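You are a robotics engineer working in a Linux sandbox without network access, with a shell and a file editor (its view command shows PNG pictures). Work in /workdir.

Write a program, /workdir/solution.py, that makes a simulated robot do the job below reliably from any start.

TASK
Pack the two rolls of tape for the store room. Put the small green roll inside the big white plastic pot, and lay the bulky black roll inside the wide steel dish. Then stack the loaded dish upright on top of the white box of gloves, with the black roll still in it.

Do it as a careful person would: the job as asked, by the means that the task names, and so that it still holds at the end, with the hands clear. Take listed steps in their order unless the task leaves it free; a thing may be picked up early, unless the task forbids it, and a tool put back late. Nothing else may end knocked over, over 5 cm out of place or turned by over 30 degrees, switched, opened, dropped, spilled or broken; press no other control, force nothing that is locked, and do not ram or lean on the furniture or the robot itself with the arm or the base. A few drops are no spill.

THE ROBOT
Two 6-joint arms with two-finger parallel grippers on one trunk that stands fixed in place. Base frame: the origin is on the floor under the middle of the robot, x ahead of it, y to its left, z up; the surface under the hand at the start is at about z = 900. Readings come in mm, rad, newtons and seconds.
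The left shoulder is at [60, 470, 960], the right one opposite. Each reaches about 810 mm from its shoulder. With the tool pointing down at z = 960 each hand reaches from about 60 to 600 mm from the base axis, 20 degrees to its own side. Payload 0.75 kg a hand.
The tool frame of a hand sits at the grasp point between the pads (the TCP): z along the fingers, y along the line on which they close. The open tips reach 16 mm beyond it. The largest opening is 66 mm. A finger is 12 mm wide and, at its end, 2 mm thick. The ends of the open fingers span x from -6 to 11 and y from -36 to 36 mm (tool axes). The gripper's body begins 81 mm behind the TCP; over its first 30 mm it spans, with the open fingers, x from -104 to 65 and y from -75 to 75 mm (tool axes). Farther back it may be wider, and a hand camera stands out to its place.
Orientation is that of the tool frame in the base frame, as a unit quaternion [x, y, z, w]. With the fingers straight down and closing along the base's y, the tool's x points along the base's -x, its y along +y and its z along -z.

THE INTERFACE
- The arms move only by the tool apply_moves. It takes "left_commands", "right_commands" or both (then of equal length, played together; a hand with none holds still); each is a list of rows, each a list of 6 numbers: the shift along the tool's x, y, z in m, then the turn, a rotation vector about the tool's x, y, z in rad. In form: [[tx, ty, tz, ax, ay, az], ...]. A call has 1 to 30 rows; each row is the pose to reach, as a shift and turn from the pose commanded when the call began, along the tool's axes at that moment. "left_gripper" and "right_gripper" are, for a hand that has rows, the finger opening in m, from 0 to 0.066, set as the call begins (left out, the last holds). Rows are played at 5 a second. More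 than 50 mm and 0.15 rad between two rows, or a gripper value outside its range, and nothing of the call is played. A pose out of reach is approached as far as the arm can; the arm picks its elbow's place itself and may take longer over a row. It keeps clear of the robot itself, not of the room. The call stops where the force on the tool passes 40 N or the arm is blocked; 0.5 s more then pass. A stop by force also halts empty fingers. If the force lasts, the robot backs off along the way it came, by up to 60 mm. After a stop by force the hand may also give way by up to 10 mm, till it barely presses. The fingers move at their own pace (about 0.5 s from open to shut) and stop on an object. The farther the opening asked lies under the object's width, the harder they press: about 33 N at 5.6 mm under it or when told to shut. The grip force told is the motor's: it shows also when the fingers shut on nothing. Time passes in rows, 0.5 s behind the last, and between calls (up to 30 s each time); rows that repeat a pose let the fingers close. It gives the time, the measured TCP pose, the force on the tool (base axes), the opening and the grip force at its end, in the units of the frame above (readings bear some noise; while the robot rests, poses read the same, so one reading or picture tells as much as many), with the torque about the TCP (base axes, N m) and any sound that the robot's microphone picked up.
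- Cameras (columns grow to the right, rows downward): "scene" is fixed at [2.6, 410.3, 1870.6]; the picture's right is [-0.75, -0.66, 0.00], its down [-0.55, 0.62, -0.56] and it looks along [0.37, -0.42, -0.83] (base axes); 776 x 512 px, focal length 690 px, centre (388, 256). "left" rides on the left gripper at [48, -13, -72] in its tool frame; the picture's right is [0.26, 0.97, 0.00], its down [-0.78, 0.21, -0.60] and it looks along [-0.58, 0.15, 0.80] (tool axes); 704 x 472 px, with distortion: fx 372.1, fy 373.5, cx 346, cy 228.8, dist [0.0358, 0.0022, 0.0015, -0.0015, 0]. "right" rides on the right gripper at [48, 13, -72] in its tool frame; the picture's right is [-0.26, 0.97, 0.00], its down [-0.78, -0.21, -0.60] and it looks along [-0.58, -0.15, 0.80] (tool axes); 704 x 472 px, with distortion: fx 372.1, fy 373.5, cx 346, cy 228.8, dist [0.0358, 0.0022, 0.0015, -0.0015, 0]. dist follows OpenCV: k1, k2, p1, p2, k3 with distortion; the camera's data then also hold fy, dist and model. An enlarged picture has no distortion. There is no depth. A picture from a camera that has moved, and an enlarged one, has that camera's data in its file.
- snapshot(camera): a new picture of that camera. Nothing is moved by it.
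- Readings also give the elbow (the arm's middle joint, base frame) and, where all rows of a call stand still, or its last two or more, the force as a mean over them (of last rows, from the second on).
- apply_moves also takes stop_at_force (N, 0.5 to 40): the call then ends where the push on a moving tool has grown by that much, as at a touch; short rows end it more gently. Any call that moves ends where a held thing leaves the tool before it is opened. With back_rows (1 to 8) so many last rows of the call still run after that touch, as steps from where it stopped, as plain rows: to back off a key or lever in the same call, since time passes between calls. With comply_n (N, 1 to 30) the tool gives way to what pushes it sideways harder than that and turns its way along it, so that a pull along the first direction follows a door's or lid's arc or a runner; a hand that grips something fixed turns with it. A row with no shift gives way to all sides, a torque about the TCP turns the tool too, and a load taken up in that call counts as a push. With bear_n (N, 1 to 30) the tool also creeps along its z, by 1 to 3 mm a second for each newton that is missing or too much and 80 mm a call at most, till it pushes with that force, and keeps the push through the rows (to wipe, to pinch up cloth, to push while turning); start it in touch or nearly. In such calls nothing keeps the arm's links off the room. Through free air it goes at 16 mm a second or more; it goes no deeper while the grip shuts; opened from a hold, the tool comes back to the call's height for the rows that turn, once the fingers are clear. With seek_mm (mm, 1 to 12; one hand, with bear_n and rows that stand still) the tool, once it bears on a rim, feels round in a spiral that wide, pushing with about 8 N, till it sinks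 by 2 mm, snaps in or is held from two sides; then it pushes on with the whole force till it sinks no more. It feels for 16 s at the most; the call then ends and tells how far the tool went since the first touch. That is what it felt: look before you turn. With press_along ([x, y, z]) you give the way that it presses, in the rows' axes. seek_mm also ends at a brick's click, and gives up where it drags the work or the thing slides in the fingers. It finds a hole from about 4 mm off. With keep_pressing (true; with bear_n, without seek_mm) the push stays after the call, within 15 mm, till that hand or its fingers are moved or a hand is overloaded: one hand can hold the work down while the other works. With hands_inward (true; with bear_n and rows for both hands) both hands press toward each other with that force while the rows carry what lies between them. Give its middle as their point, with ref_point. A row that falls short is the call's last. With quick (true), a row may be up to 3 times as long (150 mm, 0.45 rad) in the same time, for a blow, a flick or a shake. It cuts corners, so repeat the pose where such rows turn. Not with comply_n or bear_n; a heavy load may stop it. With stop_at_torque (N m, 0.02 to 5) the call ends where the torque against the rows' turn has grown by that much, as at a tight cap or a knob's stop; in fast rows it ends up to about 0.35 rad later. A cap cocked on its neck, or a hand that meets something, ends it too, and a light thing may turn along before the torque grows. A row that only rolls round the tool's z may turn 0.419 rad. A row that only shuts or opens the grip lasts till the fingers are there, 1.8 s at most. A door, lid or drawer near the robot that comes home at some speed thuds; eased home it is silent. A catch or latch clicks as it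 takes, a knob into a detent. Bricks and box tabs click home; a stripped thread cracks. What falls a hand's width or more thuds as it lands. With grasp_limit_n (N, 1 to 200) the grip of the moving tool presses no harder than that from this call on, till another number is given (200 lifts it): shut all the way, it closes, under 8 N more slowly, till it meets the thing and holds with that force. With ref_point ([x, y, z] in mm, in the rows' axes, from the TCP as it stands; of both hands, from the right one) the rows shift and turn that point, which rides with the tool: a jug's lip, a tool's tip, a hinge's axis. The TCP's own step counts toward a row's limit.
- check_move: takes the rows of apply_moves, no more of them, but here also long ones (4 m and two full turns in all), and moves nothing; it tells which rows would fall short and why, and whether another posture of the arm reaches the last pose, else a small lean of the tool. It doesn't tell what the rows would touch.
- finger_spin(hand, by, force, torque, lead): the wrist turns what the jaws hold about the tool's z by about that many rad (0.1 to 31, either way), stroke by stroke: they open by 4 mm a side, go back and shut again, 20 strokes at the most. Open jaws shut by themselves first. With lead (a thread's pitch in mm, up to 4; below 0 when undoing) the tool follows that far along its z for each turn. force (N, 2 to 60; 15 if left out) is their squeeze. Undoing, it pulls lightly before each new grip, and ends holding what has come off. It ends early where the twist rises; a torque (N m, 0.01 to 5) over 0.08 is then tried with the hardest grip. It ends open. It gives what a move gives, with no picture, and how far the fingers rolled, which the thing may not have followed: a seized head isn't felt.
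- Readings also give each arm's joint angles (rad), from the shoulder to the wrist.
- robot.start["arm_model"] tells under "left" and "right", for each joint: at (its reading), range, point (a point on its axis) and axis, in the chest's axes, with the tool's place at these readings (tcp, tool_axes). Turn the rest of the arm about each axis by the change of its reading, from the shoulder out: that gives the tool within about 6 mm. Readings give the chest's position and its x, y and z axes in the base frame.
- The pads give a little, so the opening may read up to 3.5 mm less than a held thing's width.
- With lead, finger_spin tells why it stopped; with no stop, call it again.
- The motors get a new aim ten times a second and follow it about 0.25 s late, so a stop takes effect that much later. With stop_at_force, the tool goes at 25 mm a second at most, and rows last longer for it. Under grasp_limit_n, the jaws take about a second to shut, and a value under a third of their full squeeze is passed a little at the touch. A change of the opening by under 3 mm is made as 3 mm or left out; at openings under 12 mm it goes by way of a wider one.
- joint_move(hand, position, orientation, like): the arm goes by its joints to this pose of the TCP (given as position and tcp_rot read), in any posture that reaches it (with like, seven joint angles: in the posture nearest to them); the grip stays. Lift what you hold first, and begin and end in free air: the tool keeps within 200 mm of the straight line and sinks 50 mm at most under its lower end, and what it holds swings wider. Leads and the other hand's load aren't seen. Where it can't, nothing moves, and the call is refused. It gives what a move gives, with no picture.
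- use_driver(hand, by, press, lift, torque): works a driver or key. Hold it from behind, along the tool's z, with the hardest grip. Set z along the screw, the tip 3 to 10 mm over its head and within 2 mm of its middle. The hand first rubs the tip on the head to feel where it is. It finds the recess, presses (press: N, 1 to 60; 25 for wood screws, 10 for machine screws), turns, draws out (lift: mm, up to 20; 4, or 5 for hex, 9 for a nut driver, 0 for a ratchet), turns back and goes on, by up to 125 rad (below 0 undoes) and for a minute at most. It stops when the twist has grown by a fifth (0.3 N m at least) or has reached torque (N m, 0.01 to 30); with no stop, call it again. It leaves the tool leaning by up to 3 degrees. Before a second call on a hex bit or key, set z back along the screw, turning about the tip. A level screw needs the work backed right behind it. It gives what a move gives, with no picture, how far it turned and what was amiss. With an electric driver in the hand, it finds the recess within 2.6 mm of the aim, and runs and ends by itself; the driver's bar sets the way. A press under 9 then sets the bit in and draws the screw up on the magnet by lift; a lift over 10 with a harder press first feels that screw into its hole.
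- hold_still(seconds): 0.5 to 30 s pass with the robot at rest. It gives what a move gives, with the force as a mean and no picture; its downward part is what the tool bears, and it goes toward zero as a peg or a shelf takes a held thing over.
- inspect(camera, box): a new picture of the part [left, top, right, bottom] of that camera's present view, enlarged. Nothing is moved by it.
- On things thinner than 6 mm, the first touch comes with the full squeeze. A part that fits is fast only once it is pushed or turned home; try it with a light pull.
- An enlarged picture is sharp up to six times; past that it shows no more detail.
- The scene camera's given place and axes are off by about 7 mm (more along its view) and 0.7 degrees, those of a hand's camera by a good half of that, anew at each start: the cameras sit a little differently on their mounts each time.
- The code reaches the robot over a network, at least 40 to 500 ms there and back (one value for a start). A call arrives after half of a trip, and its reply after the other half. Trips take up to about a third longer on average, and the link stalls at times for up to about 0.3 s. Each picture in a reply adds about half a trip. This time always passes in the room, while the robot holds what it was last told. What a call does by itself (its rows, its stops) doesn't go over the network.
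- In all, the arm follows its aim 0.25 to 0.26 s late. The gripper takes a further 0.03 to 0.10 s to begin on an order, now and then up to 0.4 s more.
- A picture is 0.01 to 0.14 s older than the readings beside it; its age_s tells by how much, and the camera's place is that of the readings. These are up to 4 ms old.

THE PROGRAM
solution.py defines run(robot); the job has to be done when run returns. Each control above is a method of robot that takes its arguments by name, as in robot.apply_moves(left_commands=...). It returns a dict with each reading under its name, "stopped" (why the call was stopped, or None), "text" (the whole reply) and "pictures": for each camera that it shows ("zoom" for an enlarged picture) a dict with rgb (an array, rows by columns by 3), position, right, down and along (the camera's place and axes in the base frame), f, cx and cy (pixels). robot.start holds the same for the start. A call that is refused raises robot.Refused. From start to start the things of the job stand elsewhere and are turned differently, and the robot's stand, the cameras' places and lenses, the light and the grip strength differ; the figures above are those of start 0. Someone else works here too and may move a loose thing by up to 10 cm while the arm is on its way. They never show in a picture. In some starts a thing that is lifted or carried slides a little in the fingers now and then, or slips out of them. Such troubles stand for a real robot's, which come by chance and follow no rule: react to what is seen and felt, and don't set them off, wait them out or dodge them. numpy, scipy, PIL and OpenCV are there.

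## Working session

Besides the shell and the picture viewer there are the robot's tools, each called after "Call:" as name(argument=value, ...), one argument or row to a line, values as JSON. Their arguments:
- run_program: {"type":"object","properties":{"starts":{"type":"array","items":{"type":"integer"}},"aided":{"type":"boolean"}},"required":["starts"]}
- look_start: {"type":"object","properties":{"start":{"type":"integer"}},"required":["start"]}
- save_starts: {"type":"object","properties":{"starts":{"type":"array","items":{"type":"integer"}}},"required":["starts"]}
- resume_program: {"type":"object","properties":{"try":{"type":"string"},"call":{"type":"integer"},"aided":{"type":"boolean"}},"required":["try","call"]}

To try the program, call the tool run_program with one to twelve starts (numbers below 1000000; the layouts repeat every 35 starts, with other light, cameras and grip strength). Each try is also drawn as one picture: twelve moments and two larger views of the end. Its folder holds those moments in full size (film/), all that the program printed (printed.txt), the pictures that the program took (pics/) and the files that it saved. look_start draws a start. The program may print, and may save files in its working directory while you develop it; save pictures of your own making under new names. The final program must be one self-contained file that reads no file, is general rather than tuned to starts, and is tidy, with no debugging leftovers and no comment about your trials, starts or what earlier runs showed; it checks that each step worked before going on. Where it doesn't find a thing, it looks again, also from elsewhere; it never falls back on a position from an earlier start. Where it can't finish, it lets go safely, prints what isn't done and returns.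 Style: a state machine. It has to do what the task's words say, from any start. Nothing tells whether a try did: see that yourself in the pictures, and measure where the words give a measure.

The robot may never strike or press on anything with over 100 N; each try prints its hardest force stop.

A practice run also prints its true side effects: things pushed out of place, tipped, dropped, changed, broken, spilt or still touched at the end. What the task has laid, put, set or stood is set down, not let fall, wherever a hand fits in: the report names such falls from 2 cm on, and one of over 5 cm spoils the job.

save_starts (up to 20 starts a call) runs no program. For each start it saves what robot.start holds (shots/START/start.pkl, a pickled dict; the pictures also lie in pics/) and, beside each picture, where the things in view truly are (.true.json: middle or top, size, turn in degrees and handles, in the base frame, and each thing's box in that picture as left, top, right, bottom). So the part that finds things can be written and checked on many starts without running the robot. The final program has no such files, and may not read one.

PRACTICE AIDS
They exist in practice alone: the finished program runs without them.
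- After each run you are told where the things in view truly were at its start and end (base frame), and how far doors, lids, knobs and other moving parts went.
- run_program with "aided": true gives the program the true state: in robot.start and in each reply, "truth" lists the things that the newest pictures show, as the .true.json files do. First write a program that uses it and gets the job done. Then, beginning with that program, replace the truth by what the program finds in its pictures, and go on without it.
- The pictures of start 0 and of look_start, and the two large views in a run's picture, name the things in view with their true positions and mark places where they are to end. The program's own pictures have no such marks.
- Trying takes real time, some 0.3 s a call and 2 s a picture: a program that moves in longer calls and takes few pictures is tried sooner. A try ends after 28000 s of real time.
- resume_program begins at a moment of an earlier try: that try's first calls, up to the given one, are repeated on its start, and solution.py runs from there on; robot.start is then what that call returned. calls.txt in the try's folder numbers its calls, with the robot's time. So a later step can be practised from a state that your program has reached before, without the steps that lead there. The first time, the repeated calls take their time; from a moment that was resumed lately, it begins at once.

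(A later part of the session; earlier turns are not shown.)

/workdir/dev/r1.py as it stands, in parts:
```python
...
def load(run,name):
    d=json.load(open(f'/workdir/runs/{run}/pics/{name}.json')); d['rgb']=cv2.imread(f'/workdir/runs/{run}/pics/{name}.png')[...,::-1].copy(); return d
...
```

```bash
cd /workdir; ls runs/013_start32 runs/013_start32/film; tail -n 30 runs/013_start32/printed.txt | cut -c1-400; sed -n '755,770p' runs/013_start32/calls.txt | cut -c1-300; grep -n "hold gap" runs/0{09,10,11,12,13}*/trace.txt | awk -F'TRUE' '{print $1,$2}' | grep -v "gap 1[23]\." | cut -c1-150
```

```text
runs/013_start32:
calls.txt
film
film.png
pics
printed.txt
solution.py
trace.txt

runs/013_start32/film:
00_0s.png
01_332s.png
02_599s.png
03_832s.png
04_907s.png
05_966s.png
06_1009s.png
07_1082s.png
08_1167s.png
09_1277s.png
10_1334s.png
11_1390s.png
While putting the green roll inside the pot: the pot is not seen under the hand.
While putting the green roll inside the pot: the green roll has not come to rest at the height expected.
While putting the green roll inside the pot: the green roll has not come to rest at the height expected.
While putting the green roll inside the pot: the green roll has not come to rest at the height expected.
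While putting the green roll inside the pot: the green roll has not come to rest at the height expected.
While putting the green roll inside the pot: the green roll has not come to rest at the height expected.
While putting the green roll inside the pot: the green roll has not come to rest at the height expected.
While putting the green roll inside the pot: the green roll has not come to rest at the height expected.
While laying the black roll inside the dish: the black roll has not come to rest at the height expected.
While laying the black roll inside the dish: the right hand does not see the dish where it was.
While laying the black roll inside the dish: the right hand does not see the dish where it was.
While laying the black roll inside the dish: the right hand does not see the dish where it was.
While laying the black roll inside the dish: the right hand does not see the dish where it was.
While laying the black roll inside the dish: the right hand does not see the dish where it was.
While stacking the loaded dish on the box of gloves: the dish is no longer under the hand.
While stacking the loaded dish on the box of gloves: the right hand does not see the box of gloves where it was.
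While stacking the loaded dish on the box of gloves: the right hand does not see the box of gloves where it was.
While stacking the loaded dish on the box of gloves: the right hand does not see the box of gloves where it was.
While stacking the loaded dish on the box of gloves: the right arm was stopped: stopped in row 10 (right hand): the held thing left the tool; the commanded pose is now the measured one.
While stacking the loaded dish on the box of gloves: the right hand does not see the box of gloves where it was.
While stacking the loaded dish on the box of gloves: the right hand does not see the box of gloves where it was.
While stacking the loaded dish on the box of gloves: the right hand does not see the box of gloves where it was.
Not done: putting the green roll inside the pot; stacking the loaded dish on the box of gloves.
755 1318.2 s apply_moves
756 1320.0 s apply_moves
757 1321.0 s apply_moves
758 1323.0 s apply_moves
759 1325.3 s apply_moves
760 1325.4 s snapshot
761 1325.5 s snapshot
762 1325.9 s snapshot
763 1329.2 s apply_moves
764 1331.3 s hold_still
765 1334.1 s apply_moves
766 1334.2 s snapshot
767 1334.8 s inspect
768 1335.7 s inspect
769 1341.8 s apply_moves
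770 1341.9 s snapshot
runs/010_start2/trace.txt:49:   hold gap 18.5 [ 363.5 -314.1  963.7]    [314.0, -312.0] z921.0 t2  
runs/010_start2/trace.txt:51:   hold gap 18.5 [ 347.4  -73.5 1029.8]    [311.0, -37.0] z983.0 t3  
runs/010_start2/trace.txt:57:   hold gap 18.5 [345.6 -74.  954.4]    [309.0, -37.0] z914.0 t0  
runs/011_start2/trace.txt:39:   hold gap 19.2 [ 361.8 -321.8  960.8]    [312.0, -314.0] z920.0 t3  
runs/011_start2/trace.txt:42:   hold gap 19.2 [ 340.9  -27.  1013.3]    [294.0, -7.0] z974.0 t1  
runs/011_start2/trace.txt:45:   hold gap 19.2 [361.3 -54.6 989. ]    [313.0, -35.0] z948.0 t3  
runs/011_start2/trace.txt:48:   hold gap 19.2 [362.1 -57.1 951.8]    [314.0, -37.0] z913.0 t1  
runs/011_start2/trace.txt:66:   hold gap 2.8 [249.5   4.5 953.9]    [309.0, -36.0] z911.0 t2  
runs/011_start2/trace.txt:69:   hold gap 3.8 [ 539.   140.8 1141.6]    [588.0, 99.0] z1083.0 t4  
runs/011_start2/trace.txt:84:   hold gap 3.1 [240.2 -13.7 984.5]    [314.0, -38.0] z941.0 t2  
runs/011_start2/trace.txt:101:   hold gap 2.4 [262.4  18.7 949. ]    [304.0, -35.0] z907.0 t2  
runs/011_start2/trace.txt:104:   hold gap 3.1 [ 529.9  144.4 1143.3]    [565.0, 88.0] z1078.0 t3  
runs/011_start2/trace.txt:123:   hold gap 2.8 [269.   15.2 964.9]    [314.0, -37.0] z910.0 t7  
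runs/011_start2/trace.txt:140:   hold gap 2.8 [262.6  17.6 952.5]    [307.0, -34.0] z911.0 t1  
runs/011_start2/trace.txt:143:   hold gap 3.1 [ 529.8  143.8 1141.8]    [570.0, 88.0] z1097.0 t4  
runs/011_start2/trace.txt:166:   hold gap 2.8 [264.6  15.4 983. ]    [314.0, -34.0] z928.0 t9  
runs/011_start3/trace.txt:41:   hold gap 19.1 [ 348.1 -310.6  961.7]    [301.0, -313.0] z921.0 t2  
runs/011_start3/trace.txt:44:   hold gap 19.1 [ 285.3  -80.4 1018.4]    [246.0, -59.0] z972.0 t3  
runs/011_start3/trace.txt:47:   hold gap 19.1 [ 393.7  -81.7 1009.4]    [353.0, -59.0] z969.0 t1  
runs/011_start3/trace.txt:50:   hold gap 19.1 [394.8 -83.5 953. ]    [354.0, -61.0] z914.0 t0  
runs/011_start3/trace.txt:68:   hold gap 4.3 [303.9  -8.1 950.7]    [356.0, -57.0] z900.0 t6  
runs/011_start3/trace.txt:71:   hold gap 4.3 [ 523.2  175.1 1131.4]    [579.0, 129.0] z1083.0 t4  
runs/011_start3/trace.txt:74:   hold gap 4.6 [ 483.6  118.1 1017.6]    [538.0, 71.0] z965.0 t6  
runs/011_start3/trace.txt:77:   hold gap 3.6 [ 481.3  115.5 1001.6]    [538.0, 69.0] z965.0 t0  
runs/011_start4/trace.txt:55:   hold gap 18.2 [ 378.2 -291.9  958.9]    [332.0, -290.0] z919.0 t3  
runs/011_start4/trace.txt:58:   hold gap 18.2 [ 319.1  -41.5 1020.2]    [277.0, -43.0] z977.0 t2  
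runs/011_start4/trace.txt:65:   hold gap 18.2 [ 317.1  -40.2 1013.9]    [274.0, -42.0] z973.0 t1  
runs/011_start4/trace.txt:73:   hold gap 18.2 [ 376.9 -291.7  986.2]    [331.0, -290.0] z947.0 t1  
runs/011_start4/trace.txt:87:   hold gap 17.6 [ 380.6 -289.5  960.1]    [335.0, -288.0] z920.0 t2  
runs/011_start4/trace.txt:90:   hold gap 17.6 [ 316.7  -47.1 1051.1]    [274.0, -50.0] z1006.0 t3  
runs/011_start4/trace.txt:93:   hold gap 17.6 [ 406.5  -91.  1016.4]    [363.0, -93.0] z975.0 t1  
runs/011_start4/trace.txt:96:   hold gap 17.6 [408.3 -93.1 960.8]    [364.0, -95.0] z921.0 t0  
runs/011_start4/trace.txt:114:   hold gap 2.6 [ 285.8 -114.4  952.6]    [362.0, -100.0] z904.0 t5  
runs/011_start4/trace.txt:117:   hold gap 3.2 [ 498.7  -97.8 1140.6]    [569.0, -78.0] z1094.0 t2  
runs/011_start4/trace.txt:132:   hold gap 2.9 [ 298.1 -131.5  985.5]    [366.0, -98.0] z940.0 t4  
runs/011_start4/trace.txt:149:   hold gap 3.5 [ 290.9 -126.7  953.9]    [359.0, -101.0] z901.0 t4  
runs/011_start4/trace.txt:152:   hold gap 3.8 [ 492.2  -93.4 1140.5]    [556.0, -62.0] z1089.0 t3  
runs/011_start4/trace.txt:159:   hold gap 3.5 [286.3 -51.6 997.1]    [327.0, -123.0] z954.0 t4  
runs/011_start4/trace.txt:176:   hold gap 3.2 [261.7 -71.  953.5]    [327.0, -121.0] z910.0 t4  
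runs/011_start4/trace.txt:179:   hold gap 3.5 [ 518.5 -150.3 1144.6]    [583.0, -123.0] z1093.0 t4  
runs/011_start4/trace.txt:186:   hold gap 3.8 [265.5 -68.4 986.4]    [331.0, -117.0] z943.0 t2  
runs/011_start4/trace.txt:203:   hold gap 3.5 [265.5 -70.6 954.3]    [329.0, -124.0] z912.0 t3  
runs/011_start4/trace.txt:206:   hold gap 3.5 [ 519.7 -148.9 1142.5]    [585.0, -124.0] z1086.0 t5  
runs/011_start4/trace.txt:213:   hold gap 3.5 [267.2 -67.2 985.7]    [331.0, -119.0] z942.0 t2  
runs/011_start4/trace.txt:230:   hold gap 3.5 [264.  -69.4 954.2]    [327.0, -122.0] z913.0 t2  
runs/011_start4/trace.txt:233:   hold gap 3.5 [ 500.5 -119.5 1063.7]    [567.0, -95.0] z1009.0 t5  
runs/011_start4/trace.txt:236:   hold gap 3.5 [ 468.6  -58.1 1049.7]    [536.0, -35.0] z999.0 t3  
runs/011_start4/trace.txt:239:   hold gap 2.6 [ 468.1  -57.4 1006.6]    [538.0, -35.0] z960.0 t5  
runs/013_start1/trace.txt:88:   hold gap 17.6 [ 340.4 -218.9  959.9]    [294.0, -223.0] z920.0 t3  
runs/013_start1/trace.txt:91:   hold gap 17.6 [ 339.3  -11.7 1030.8]    [304.0, 16.0] z983.0 t3  
runs/013_start1/trace.txt:94:   hold gap 17.6 [ 400.5  -47.4 1023.8]    [365.0, -19.0] z982.0 t1  
runs/013_start1/trace.txt:97:   hold gap 17.6 [401.2 -45.9 954.2]    [365.0, -17.0] z914.0 t0  
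runs/013_start1/trace.txt:115:   hold gap 4.0 [360.8  59.3 951.3]    [368.0, -11.0] z907.0 t3  
runs/013_start1/trace.txt:118:   hold gap 4.2 [ 500.2  141.4 1087.9]    [567.0, 113.0] z1047.0 t3  
runs/013_start1/trace.txt:121:   hold gap 4.2 [ 474.9  108.6 1043.3]    [542.0, 81.0] z1004.0 t0  
runs/013_start1/trace.txt:124:   hold gap 3.1 [ 476.3  104.  1000.6]    [543.0, 77.0] z958.0 t7  
runs/013_start10/trace.txt:234:   hold gap 19.5 [ 399.3 -344.7  959.1]    [356.0, -368.0] z921.0 t2  
runs/013_start10/trace.txt:237:   hold gap 19.5 [ 308.7 -100.9 1032.1]    [279.0, -65.0] z984.0 t5  
runs/013_start10/trace.txt:240:   hold gap 19.5 [ 369.5 -134.8 1028.3]    [341.0, -97.0] z989.0 t2  
runs/013_start10/trace.txt:243:   hold gap 19.5 [ 372.1 -136.1  950.4]    [344.0, -98.0] z913.0 t2  
runs/013_start10/trace.txt:262:   hold gap 4.2 [ 279.3 -131.3  956.5]    [344.0, -104.0] z908.0 t1  
runs/013_start10/trace.txt:265:   hold gap 4.2 [ 467.5  -55.5 1047.6]    [519.0, -5.0] z1001.0 t6  
runs/013_start10/trace.txt:268:   hold gap 4.2 [ 470.6  -59.7 1041.6]    [523.0, -10.0] z996.0 t4  
runs/013_start10/trace.txt:271:   hold gap 3.8 [ 466.7  -59.  1004.9]    [521.0, -11.0] z957.0 t8  
runs/013_start32/trace.txt:231:   hold gap 17.3 [ 460.2 -313.4  960.1]    [413.0, -321.0] z920.0 t2  
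runs/013_start32/trace.txt:234:   hold gap 17.1 [ 377.8 -116.6 1030.1]    [362.0, -80.0] z974.0 t4  
runs/013_start32/trace.txt:237:   hold gap 17.1 [ 438.3 -150.9 1022.2]    [422.0, -113.0] z971.0 t2  
runs/013_start32/trace.txt:240:   hold gap 17.3 [ 442.1 -152.1  960.2]    [425.0, -114.0] z914.0 t0  
runs/013_start32/trace.txt:256:   hold gap 17.1 [ 410.9 -158.8  976.5]    [424.0, -119.0] z934.0 t2  
runs/013_start32/trace.txt:259:   hold gap 17.1 [ 406.8 -146.3 1017. ]    [431.0, -111.0] z976.0 t1  
runs/013_start32/trace.txt:262:   hold gap 17.1 [ 401.1 -147.7 1022.7]    [426.0, -112.0] z983.0 t1  
runs/013_start32/trace.txt:265:   hold gap 17.1 [ 403.6 -149.9  952.6]    [428.0, -115.0] z914.0 t0  
runs/013_start32/trace.txt:281:   hold gap 17.1 [ 406.6 -156.1  977.8]    [426.0, -118.0] z936.0 t1  
runs/013_start32/trace.txt:284:   hold gap 17.1 [ 406.5 -133.8 1027. ]    [426.0, -95.0] z987.0 t0  
runs/013_start32/trace.txt:287:   hold gap 17.1 [ 408.7 -152.4 1005. ]    [427.0, -114.0] z962.0 t2  
runs/013_start32/trace.txt:290:   hold gap 17.1 [ 406.8 -157.6  952.9]    [426.0, -119.0] z914.0 t0  
runs/013_start32/trace.txt:306:   hold gap 19.4 [ 378.  -130.   972.8]    [424.0, -125.0] z928.0 t2  
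runs/013_start32/trace.txt:311:   hold gap 20.1 [ 413.5 -153.5 1022.4]    [443.0, -129.0] z934.0 t15  
runs/013_start32/trace.txt:314:   hold gap 20.1 [ 398.5 -142.7 1009. ]    [428.0, -120.0] z920.0 t16  
runs/013_start32/trace.txt:317:   hold gap 19.2 [ 392.  -143.6  975.1]    [427.0, -116.0] z914.0 t0  
runs/013_start32/trace.txt:321:   hold gap 19.2 [ 385.9 -137.7  994.5]    [427.0, -120.0] z931.0 t1  
runs/013_start32/trace.txt:419:   hold gap 3.2 [ 396.4 -181.4  939.5]    [432.0, -122.0] z902.0 t6  
runs/013_start9/trace.txt:22:   hold gap 15.6 [632.3 183.4 927.1]    [646.0, 204.0] z903.0 t1  
runs/013_start9/trace.txt:25:   hold gap 15.3 [ 358.8  152.7 1120.5]    [364.0, 176.0] z1077.0 t32  
runs/013_start9/trace.txt:28:   hold gap 15.3 [ 359.5  139.3 1104.3]    [365.0, 161.0] z1061.0 t30  
runs/013_start9/trace.txt:31:   hold gap 15.0 [ 366.5  132.8 1054.9]    [371.0, 156.0] z1009.0 t37  grep: runs/009*/trace.txt: No such file or directory
grep: runs/012*/trace.txt: No such file or directory
```

```bash
cd /workdir; grep -h "feel" runs/011*/trace.txt runs/013*/trace.txt | cut -c1-220 | awk 'NR%1==0' | grep -v "^   feel True 95[0-4]" | head -90; python - <<'E'
import json,glob
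z=set()
for f in glob.glob('shots/*/pics/*scene.true.json'):
    for t in json.load(open(f))['things']:
        if t['name'] in('duct tape','steel parts dish'): z.add(t['foot_top_z'][0])
print(z)
E
```

```text
   feel False 938:5.8/5 929:-0.3/6 924:-1.5/1 xy [-1.1  0.5]
   feel False 1073:1.9/6 1063:1.7/6 1053:0.9/6 1043:3.5/5 1021:1.1/6 1001:0.7/5 985:0.0/6 975:-0.2/6 969:0.0/6 965:-0.3/6 961:-0.1/6 xy [ 0.4 -0. ]
   feel False 967:0.7/7 958:-0.0/7 939:0.2/7 xy [ 0.  -0.5]
   feel True 991:1.6/4 982:1.6/4 976:1.4/3 970:4.1/3 965:1.9/3 961:-0.0/2 958:3.1/-3 955:6.0/0 952:3.5/4 949:2.6/5 946:5.6/18 xy [1.3 0.5]
   feel False 962:-1.3/4 953:-0.6/5 940:1.4/5 xy [ 0.2 -0.7]
   feel True 970:1.8/3 966:-0.7/3 962:0.5/1 958:-1.0/-3 954:0.1/1 950:0.6/2 946:0.3/1 942:-0.2/1 938:1.8/-0 934:3.5/6 930:6.9/12 xy [-0.3 -0.8]
   feel False 963:2.8/5 954:-0.2/4 941:0.6/6 xy [ 0.2 -0. ]
   feel True 971:0.5/-5 967:3.9/-4 963:3.0/-2 959:6.6/-4 955:7.6/0 951:0.6/2 947:-0.3/2 943:1.4/3 939:3.3/6 935:5.0/13 xy [ 1.8 -0.9]
   feel False 963:7.4/6 954:-2.5/5 941:2.1/5 xy [ 1.1 -0.2]
   feel True 971:1.1/0 967:2.7/2 963:-0.1/2 959:0.3/2 955:-0.4/2 951:-0.1/2 947:0.6/1 943:0.5/2 939:2.5/4 935:4.9/10 931:7.0/16 xy [ 2.8 -0.2]
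   feel False 936:0.4/7 927:0.5/7 922:-0.6/7 xy [-0.3  0.1]
   feel False 1070:0.7/8 1060:-3.7/8 1050:-1.7/6 1040:-0.6/7 1018:0.6/6 998:5.3/7 982:-0.2/7 972:-0.2/6 966:1.0/6 962:-0.6/7 958:1.3/10 xy [-0.4 -0.3]
   feel False 967:-0.4/9 958:-0.8/5 939:0.6/7 xy [ 0.7 -0.3]
   feel True 995:-0.6/6 986:-7.5/-2 980:-4.1/5 974:-2.9/4 969:-2.3/2 965:-0.8/2 962:0.8/2 959:-0.1/1 956:3.1/-6 953:6.3/3 950:4.5/6 947:6.3/13 xy [ 0.5 -0.1]
   feel False 958:1.2/4 949:2.6/5 936:0.5/6 xy [-0.1  0.4]
   feel True 1024:4.8/2 1017:2.5/0 1012:6.6/1 1008:3.9/-8 1005:6.6/1 1002:6.1/-3 999:3.8/4 996:5.9/11 xy [ 0.7 -0.4]
   feel False 939:1.2/5 930:-2.8/4 925:2.5/2 xy [-0.1  0.4]
   feel True 1067:2.8/8 1057:-3.0/7 1047:-5.7/5 1037:-4.1/6 1015:-0.7/5 995:4.8/5 979:8.9/5 969:1.1/4 963:0.3/7 959:1.2/8 955:2.6/15 xy [ 0.9 -1.4]
   feel False 967:6.1/6 958:0.7/7 939:-0.8/7 xy [-0.5 -0.7]
   feel True 969:3.3/3 965:-2.6/3 961:1.2/-0 957:1.3/4 953:0.3/4 949:0.5/4 945:-0.1/4 941:0.1/4 937:0.9/9 933:4.9/20 xy [1.9 0.6]
   feel False 967:3.9/5 958:1.3/5 939:-0.2/6 xy [0.  0.7]
   feel True 996:-3.4/5 987:-1.6/4 981:-7.3/3 975:-4.8/1 970:-2.7/4 966:-0.2/3 963:0.6/-0 960:3.7/-6 957:6.5/3 954:7.2/10 xy [ 1.  -0.9]
   feel False 963:6.2/7 954:0.5/6 941:0.3/7 xy [-0.7  1.3]
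   feel True 969:0.2/3 965:0.1/2 961:-0.0/3 957:-0.2/3 953:0.5/3 949:-0.4/2 945:-0.5/2 941:0.8/2 937:3.1/9 xy [0.4 1.1]
   feel False 964:-0.4/6 955:1.2/7 942:-0.2/7 xy [0.8 0.5]
   feel True 971:4.0/0 967:0.0/0 963:-1.6/1 959:1.0/-1 955:-1.2/1 951:0.8/0 947:0.1/-1 943:1.7/2 939:-0.9/-4 935:1.0/4 931:2.4/12 xy [-1.   2.9]
   feel False 959:-0.5/5 951:-0.3/6 937:-0.5/6 xy [-0.3  1.1]
   feel True 967:0.5/2 963:-0.1/2 959:0.4/1 955:-0.7/1 951:-0.0/1 947:-2.2/1 943:1.2/2 939:1.2/2 935:1.6/3 931:3.2/9 xy [-0.9  0.9]
   feel False 959:1.3/6 950:-1.0/6 937:0.7/6 xy [0.6 1.1]
   feel True 967:-0.2/-0 963:-0.4/0 959:0.0/0 955:0.0/2 951:0.7/1 947:-1.8/2 943:0.2/-4 939:2.2/2 935:1.0/4 931:3.5/12 xy [-2.7  1.9]
   feel False 959:-0.7/5 951:0.2/6 937:0.3/5 xy [-0.1  0.6]
   feel True 1036:1.8/2 1029:-8.4/1 1024:-4.3/0 1020:-5.8/1 1017:-4.0/0 1014:-3.3/-1 1011:-0.7/-0 1008:2.4/-7 1005:3.8/3 1002:6.6/1 999:8.1/7 xy [ 0.4 -0.4]
   feel False 968:0.8/7 959:-0.9/8 940:-0.2/6 xy [-0.1  0.3]
   feel True 1006:2.3/5 996:0.3/3 987:-0.0/4 981:0.6/5 975:-0.0/4 970:-0.1/4 966:-0.5/5 963:-0.8/3 960:0.8/3 957:2.5/6 954:1.1/7 951:3.2/5 948:6.1/18 xy [-0.9  2. ]
   feel False 960:5.6/6 951:-0.4/7 938:-0.2/6 xy [0.3 0.6]
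   feel True 1034:2.7/2 1027:0.0/2 1021:-0.2/2 1016:-1.9/2 1012:1.7/-1 1009:2.3/1 1006:-0.3/2 1003:1.3/3 1000:1.8/8 997:3.1/10 xy [ 0.7 -0.6]
   feel False 934:4.6/5 925:0.0/6 920:-1.0/5 xy [0.5 1.1]
   feel True 1068:4.6/-10 1058:4.8/7 xy [ 0.5 -0.7]
   feel True 949:3.5/4 945:-2.4/-2 941:-0.8/4 937:0.6/4 933:0.7/5 929:1.3/5 925:3.1/1 921:6.4/13 xy [ 0.4 -0.7]
   feel False 936:6.1/6 927:2.7/1 922:0.1/6 xy [0.5 0.5]
   feel True 1074:2.6/-5 1064:3.5/5 xy [ 1.  -0.9]
   feel False 935:4.1/4 926:6.0/6 921:-0.9/6 xy [0.3 1.5]
   feel True 1072:0.0/-10 1062:1.6/-5 1052:3.3/7 xy [ 1.1 -0. ]
   feel False 935:0.7/7 926:-0.2/6 921:-0.0/7 xy [ 0.9 -0.1]
   feel True 1073:12.7/-6 1063:-0.5/-10 1053:0.4/-10 1043:4.3/6 xy [ 0.5 -1.7]
   feel False 936:1.4/6 927:-1.0/6 922:-0.1/6 xy [ 0.2 -0.4]
   feel True 1070:12.6/-11 1060:-0.9/-10 1050:5.3/6 xy [ 1. -1.]
   feel False 935:-1.6/6 926:1.0/5 921:0.9/5 xy [-0.4 -0.5]
   feel True 1072:1.0/-9 1062:-0.0/-7 1052:1.0/8 1042:-1.0/-5 1020:-0.3/-8 1000:4.5/6 xy [ 0.6 -2. ]
   feel False 937:0.6/6 928:-0.9/4 923:-1.9/5 xy [-0.5 -0.5]
   feel True 1072:0.0/-10 1062:2.7/6 xy [ 0.1 -2. ]
   feel False 937:-0.1/6 928:0.1/6 923:-1.4/4 xy [-0.3 -0.1]
   feel True 1073:12.2/-10 1063:2.0/-9 1053:3.9/6 xy [ 0.9 -1.6]
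   feel False 967:0.0/7 958:1.1/7 939:-0.9/6 xy [0.4 0.1]
   feel True 1007:5.3/5 997:2.0/6 988:0.1/4 982:0.7/5 976:-0.4/5 971:0.4/4 967:-0.3/5 964:0.3/6 961:0.5/2 958:0.3/8 955:2.2/11 952:1.3/12 949:4.1/12 946:4.1/22 xy [1.1 1.6]
   feel False 965:4.0/4 956:1.2/7 943:-0.4/7 xy [0.5 0.6]
   feel True 1030:-2.2/1 1023:-0.7/1 1017:-5.2/-0 1012:-0.4/-0 1008:1.4/-4 1005:3.6/-0 1002:5.4/3 999:7.9/-3 996:9.3/7 xy [-0.7  0.2]
   feel False 933:8.0/7 924:-0.1/5 919:0.3/6 xy [-0.5  0.4]
   feel False 939:-0.0/6 930:-0.3/6 925:0.2/7 xy [0.2 0.3]
   feel True 1074:3.1/-11 1064:3.4/-3 xy [ 1.4 -1.2]
   feel False 938:5.8/7 929:-0.1/6 924:-0.4/7 xy [-0.6 -0.1]
   feel True 1074:1.1/7 1064:-5.1/-0 1054:0.1/-7 1044:4.0/6 xy [ 1.7 -0.8]
   feel False 938:1.7/7 929:-0.5/6 924:-0.6/5 xy [0.5 0.4]
   feel True 1073:14.3/-3 1063:8.3/4 xy [0.5 1.2]
   feel False 938:-0.2/6 929:-0.2/7 924:0.3/7 xy [-0.   0.2]
   feel True 1073:15.4/-12 1063:6.6/8 xy [ 1.9 -0.7]
   feel False 938:-0.6/6 929:0.7/2 924:1.2/7 xy [ 0.2 -0.9]
   feel True 1073:13.7/-9 1063:8.5/8 xy [0.2 0.9]
   feel False 938:-0.2/7 929:0.5/6 924:0.2/8 xy [ 0.3 -0.8]
   feel True 1074:13.7/-10 1064:5.6/4 xy [0.6 0.4]
   feel False 938:5.0/6 929:2.1/6 924:-2.4/1 xy [-0.1  0.5]
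   feel True 1074:-3.7/7 1064:7.3/-11 1054:0.7/-10 1044:5.7/7 xy [ 2.  -1.1]
   feel False 968:0.5/6 959:0.1/8 940:0.1/7 xy [-0.3 -0.3]
   feel True 1006:4.2/5 996:0.0/4 987:0.7/5 981:0.4/5 975:0.1/5 970:-1.2/4 966:1.0/5 963:1.2/5 960:0.8/10 957:3.4/16 xy [0.7 0.4]
   feel False 982:0.5/8 973:1.3/7 954:3.2/16 xy [ 0.  -0.8]
   feel True 1006:-1.6/3 996:2.9/2 987:3.1/3 981:3.1/3 975:4.1/4 970:5.9/-2 966:4.0/4 963:0.1/5 960:-0.6/4 957:-0.6/5 954:-1.2/14 951:1.8/14 948:4.8/18 945:7.7/24 xy [ 0.7 -0.5]
   feel False 982:-0.6/7 973:1.4/7 954:1.5/8 xy [0.  0.4]
   feel True 1005:1.8/3 995:3.9/3 986:4.0/4 980:5.8/-5 974:5.1/4 969:-0.6/3 965:0.1/4 962:0.3/4 959:0.3/4 956:-0.7/4 953:0.5/5 950:3.3/13 xy [ 0.6 -0. ]
   feel False 983:0.5/7 974:-1.6/6 955:3.7/15 xy [0.  0.6]
   feel True 1005:0.4/3 995:3.4/3 986:4.8/5 980:6.7/-2 974:6.4/7 969:5.7/12 xy [-0.7 -0.3]
   feel True 985:-5.9/2 981:-4.3/1 977:-0.3/-1 973:2.5/-0 969:6.4/7 xy [-0.8 -0. ]
   feel False 950:8.5/-1 942:6.7/5 929:1.0/8 xy [-2.  -1.1]
   feel False 936:-1.1/6 927:1.7/6 922:2.1/7 xy [ 0.1 -0.4]
   feel True 1073:2.4/-10 1063:0.5/-11 1053:2.4/8 xy [ 1.2 -1.6]
{900.0}
```

```bash
cd /workdir; cut -c1-230 runs/013_start9/trace.txt | head -60; cut -c1-230 runs/013_start1/trace.txt | head -75
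```

```text
[0] t0 SURVEY green roll left 
   scene black roll [ 356.3 -333.9  900. ] tilt0.0 q0.97 s1.00  TRUE [359.0, -338.0] z900.0 t0
   [4] zoom dish [333.6 -60.5 900. ] tilt0.0 q0.61 s1.00
   [5] zoom dish [ 347.7 -349.7  900. ] tilt0.0 q0.32 s0.58
   [6] zoom dish [367.4 101.6 900. ] tilt0.0 q0.29 s1.00
   scene dish [333.6 -60.5 900. ] tilt0.0 q0.61 s1.00  TRUE [336.0, -70.0] z900.0 t0
   [7] zoom box of gloves [590.4  30.1 900. ] tilt0.0 q0.61 s1.00
   scene box of gloves [590.4  30.1 900. ] tilt0.0 q0.61 s1.00  TRUE [590.0, 20.0] z900.0 t0
   [8] zoom pot [361.8 156.1 900. ] tilt0.0 q0.65 s1.00
   [9] zoom pot [307.7  54.6 900. ] tilt0.0 q0.29 s1.00
   scene pot [361.8 156.1 900. ] tilt0.0 q0.65 s1.00  TRUE [363.0, 143.0] z900.0 t0
   scene green roll [656.6 214.7 900. ] tilt0.0 q1.00 s0.92  TRUE [655.0, 202.0] z900.0 t0
[10] t3 PREVIEW green roll left 
   [12] hand pot [368.7 148.3 899.4] tilt1.0 q0.74 s0.99 near [361.8 156.1 900. ]  TRUE [363.0, 143.0] z900.0 t0
   shift [  5.4 -12.6   0. ]
[13] t20 PICK green roll left 
   [15] hand green roll [658.8 202.  898. ] tilt0.7 q0.99 s1.00 near [661.9 202.  900. ]  TRUE [655.0, 202.0] z900.0 t0
   [18] hand green roll [653.4 199.7 898.9] tilt0.6 q1.00 s0.68 near [658.  204.2 896.6]  TRUE [655.0, 202.0] z900.0 t0
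   [20] last green roll [654.2 200.1 899.2] tilt0.0 q1.00 s0.91 d [0.1 0.  0.2]
   feel False 936:-1.1/6 927:1.7/6 922:2.1/7 xy [ 0.1 -0.4]
   gap 16.3 grip 33 [638.4 182.6 923.9]
   hold gap 15.6 [632.3 183.4 927.1]  TRUE [646.0, 204.0] z903.0 t1  TRUE [363.0, 143.0] z900.0 t0
[30] t47 CARRY green roll left Stance(azimuth=240, side=-1, pitch=-46)
   glance [-12.5  21.7  30. ]
   hold gap 15.3 [ 358.8  152.7 1120.5]  TRUE [364.0, 176.0] z1077.0 t32  TRUE [363.0, 143.0] z900.0 t0
[34] t54 AIM green roll left 
   [35] confirm pot [369.4 143.9 896.7] tilt0.1 q0.53 s0.27 aim [367.2 143.5 900. ] 20  TRUE [363.0, 143.0] z900.0 t0
   hold gap 15.3 [ 359.5  139.3 1104.3]  TRUE [365.0, 161.0] z1061.0 t30  TRUE [363.0, 143.0] z900.0 t0
[42] t61 SET_DOWN green roll left Stance(azimuth=240, side=-1, pitch=0)
   feel True 1073:2.4/-10 1063:0.5/-11 1053:2.4/8 xy [ 1.2 -1.6]
   hold gap 15.0 [ 366.5  132.8 1054.9]  TRUE [371.0, 156.0] z1009.0 t37  TRUE [363.0, 143.0] z900.0 t0
While putting the green roll inside the pot: the green roll has not come to rest at the height expected.
[47] t67 RECOVER green roll left 
[48] t69 PUT_BACK green roll left 
While putting the green roll inside the pot: apply_moves was refused: row 27 steps farther than a row can; nothing moved.
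[52] t96 RECOVER green roll left 
[53] t99 PUT_BACK green roll left 
While putting the green roll inside the pot: apply_moves was refused: row 1 steps farther than a row can; nothing moved.
[58] t132 RECOVER green roll left 
[59] t134 PUT_BACK green roll left 
While putting the green roll inside the pot: apply_moves was refused: row 20 steps farther than a row can; nothing moved.
[65] t175 RECOVER green roll left 
[66] t177 PUT_BACK green roll left 
While putting the green roll inside the pot: apply_moves was refused: row 20 steps farther than a row can; nothing moved.
[72] t217 RECOVER green roll left 
[73] t220 PUT_BACK green roll left 
While putting the green roll inside the pot: apply_moves was refused: row 19 steps farther than a row can; nothing moved.
[80] t267 RECOVER green roll left 
[81] t269 PUT_BACK green roll left 
While putting the green roll inside the pot: apply_moves was refused: row 20 steps farther than a row can; nothing moved.
[87] t309 RECOVER green roll left 
[88] t311 PUT_BACK green roll left 
While putting the green roll inside the pot: apply_moves was refused: row 15 steps farther than a row can; nothing moved.
[95] t358 RECOVER green roll left 
[96] t360 PUT_BACK green roll left 
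While putting the green roll inside the pot: apply_moves was refused: row 20 steps farther than a row can; nothing moved.
[102] t400 RECOVER green roll left 
[103] t403 PUT_BACK green roll left 
While putting the green roll inside the pot: apply_moves was refused: row 19 steps farther than a row can; nothing moved.
[110] t449 RECOVER green roll left 
[0] t0 SURVEY green roll left 
   scene black roll [ 300.8 -218.4  900. ] tilt0.0 q0.96 s1.00  TRUE [297.0, -221.0] z900.0 t0
   scene dish [366.  -12.1 900. ] tilt0.0 q0.95 s1.00  TRUE [361.0, -14.0] z900.0 t0
   scene box of gloves [544.7  70.5 900. ] tilt0.0 q0.86 s1.00  TRUE [540.0, 70.0] z900.0 t0
   scene pot [452.3 262.6 900. ] tilt0.0 q0.87 s1.00  TRUE [446.0, 262.0] z900.0 t0
   scene green roll [602.9 307.2 900. ] tilt0.0 q0.97 s0.92  TRUE [596.0, 307.0] z900.0 t0
[6] t0 PREVIEW green roll left 
   [8] hand pot [450.9 264.4 902.5] tilt1.0 q0.85 s1.00 near [452.3 262.6 900. ]  TRUE [446.0, 262.0] z900.0 t0
   shift [-4.4 -2.4  1.4]
[9] t14 PICK green roll left 
   [11] hand green roll [599.8 306.4 900.8] tilt1.2 q0.98 s1.00 near [598.5 304.8 901.4]  TRUE [596.0, 307.0] z900.0 t0
While putting the green roll inside the pot: apply_moves was refused: row 27 steps farther than a row can; nothing moved.
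[14] t34 RECOVER green roll left 
   gap 66.0 grip 0 [ 578.5  316.1 1002.2]
[17] t40 SURVEY green roll left 
[20] t48 PREVIEW green roll left 
   [22] hand pot [437.7 258.1 900.9] tilt1.7 q0.77 s0.89 near [448.  260.2 901.4]  TRUE [446.0, 262.0] z900.0 t0
   shift [-6.  -3.8  2.6]
[23] t53 PICK green roll left 
   [25] hand green roll [597.5 301.8 900.7] tilt1.0 q0.99 s1.00 near [596.9 303.4 902.6]  TRUE [596.0, 307.0] z900.0 t0
While putting the green roll inside the pot: apply_moves was refused: row 24 steps farther than a row can; nothing moved.
[29] t81 RECOVER green roll left 
   gap 66.0 grip 0 [603.2 278.6 992.4]
[32] t87 SURVEY green roll left 
[35] t92 PREVIEW green roll left 
   [37] hand pot [448.2 257.9 901.1] tilt0.3 q0.80 s0.95 near [446.3 258.7 902.6]  TRUE [446.0, 262.0] z900.0 t0
   shift [-5.5 -5.5  0.6]
[38] t98 PICK green roll left 
   [40] hand green roll [593.2 301.8 898.7] tilt0.6 q0.99 s1.00 near [597.4 301.7 900.6]  TRUE [596.0, 307.0] z900.0 t0
While putting the green roll inside the pot: apply_moves was refused: row 15 steps farther than a row can; nothing moved.
[44] t127 RECOVER green roll left 
   gap 66.0 grip 0 [603.9 278.8 983.6]
[47] t133 SURVEY green roll left 
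[50] t140 PREVIEW green roll left 
   [52] hand pot [448.1 258.9 901.5] tilt0.1 q0.84 s1.00 near [446.8 257.1 900.6]  TRUE [446.0, 262.0] z900.0 t0
   shift [-4.7 -4.1  1.3]
[53] t146 PICK green roll left 
   [55] hand green roll [593.9 303.6 898.1] tilt0.2 q0.99 s1.00 near [598.2 303.1 901.3]  TRUE [596.0, 307.0] z900.0 t0
While putting the green roll inside the pot: apply_moves was refused: row 15 steps farther than a row can; nothing moved.
[59] t175 RECOVER green roll left 
   gap 66.0 grip 0 [603.7 278.4 983.3]
[62] t181 SURVEY green roll left 
[65] t186 PREVIEW green roll left 
   [67] hand pot [446.8 258.4 901.2] tilt0.3 q0.88 s1.00 near [447.6 258.5 901.3]  TRUE [446.0, 262.0] z900.0 t0
   shift [-4.2 -3.2  1.6]
[68] t192 PICK green roll left 
   [70] hand green roll [594.7 304.1 898.1] tilt0.1 q0.98 s1.00 near [598.7 304.  901.6]  TRUE [596.0, 307.0] z900.0 t0
While putting the green roll inside the pot: apply_moves was refused: row 15 steps farther than a row can; nothing moved.
[74] t222 RECOVER green roll left 
   gap 66.0 grip 0 [603.3 279.2 983.3]
[77] t228 SURVEY green roll left 
[80] t233 PREVIEW green roll left 
   [82] hand pot [448.4 261.2 901. ] tilt0.8 q0.85 s0.97 near [448.1 259.4 901.6]  TRUE [446.0, 262.0] z900.0 t0
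   shift [-4.8 -5.1  0.7]
[83] t238 PICK green roll left 
   [85] hand green roll [593.7 301.7 898.4] tilt0.6 q0.99 s1.00 near [598.1 302.1 900.7]  TRUE [596.0, 307.0] z900.0 t0
While putting the green roll inside the pot: apply_moves was refused: row 15 steps farther than a row can; nothing moved.
[89] t267 RECOVER green roll left 
   gap 66.0 grip 0 [603.2 278.7 984.1]
[92] t274 SURVEY green roll left 
[95] t278 PREVIEW green roll left 
   [97] hand pot [447.  258.4 901.3] tilt0.2 q0.82 s1.00 near [447.5 257.5 900.7]  TRUE [446.0, 262.0] z900.0 t0
   shift [-5.  -3.3  1.4]
[98] t284 PICK green roll left 
   [100] hand green roll [594.5 304.2 898.5] tilt0.1 q0.98 s1.00 near [597.9 303.9 901.4]  TRUE [596.0, 307.0] z900.0 t0
While putting the green roll inside the pot: apply_moves was refused: row 6 steps farther than a row can; nothing moved.
[105] t320 RECOVER green roll left 
   gap 66.0 grip 0 [603.4 277.9 968.1]
[108] t326 SURVEY green roll left 
[111] t331 PREVIEW green roll left 
   [113] hand pot [448.5 259.1 901.7] tilt0.2 q0.82 s1.00 near [447.3 259.2 901.4]  TRUE [446.0, 262.0] z900.0 t0
   shift [-4.5 -2.8  1.5]
[114] t337 PICK green roll left 
   [116] hand green roll [593.7 304.9 897.5] tilt0.2 q0.99 s1.00 near [598.4 304.4 901.5]  TRUE [596.0, 307.0] z900.0 t0
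While putting the green roll inside the pot: apply_moves was refused: row 15 steps farther than a row can; nothing moved.
```

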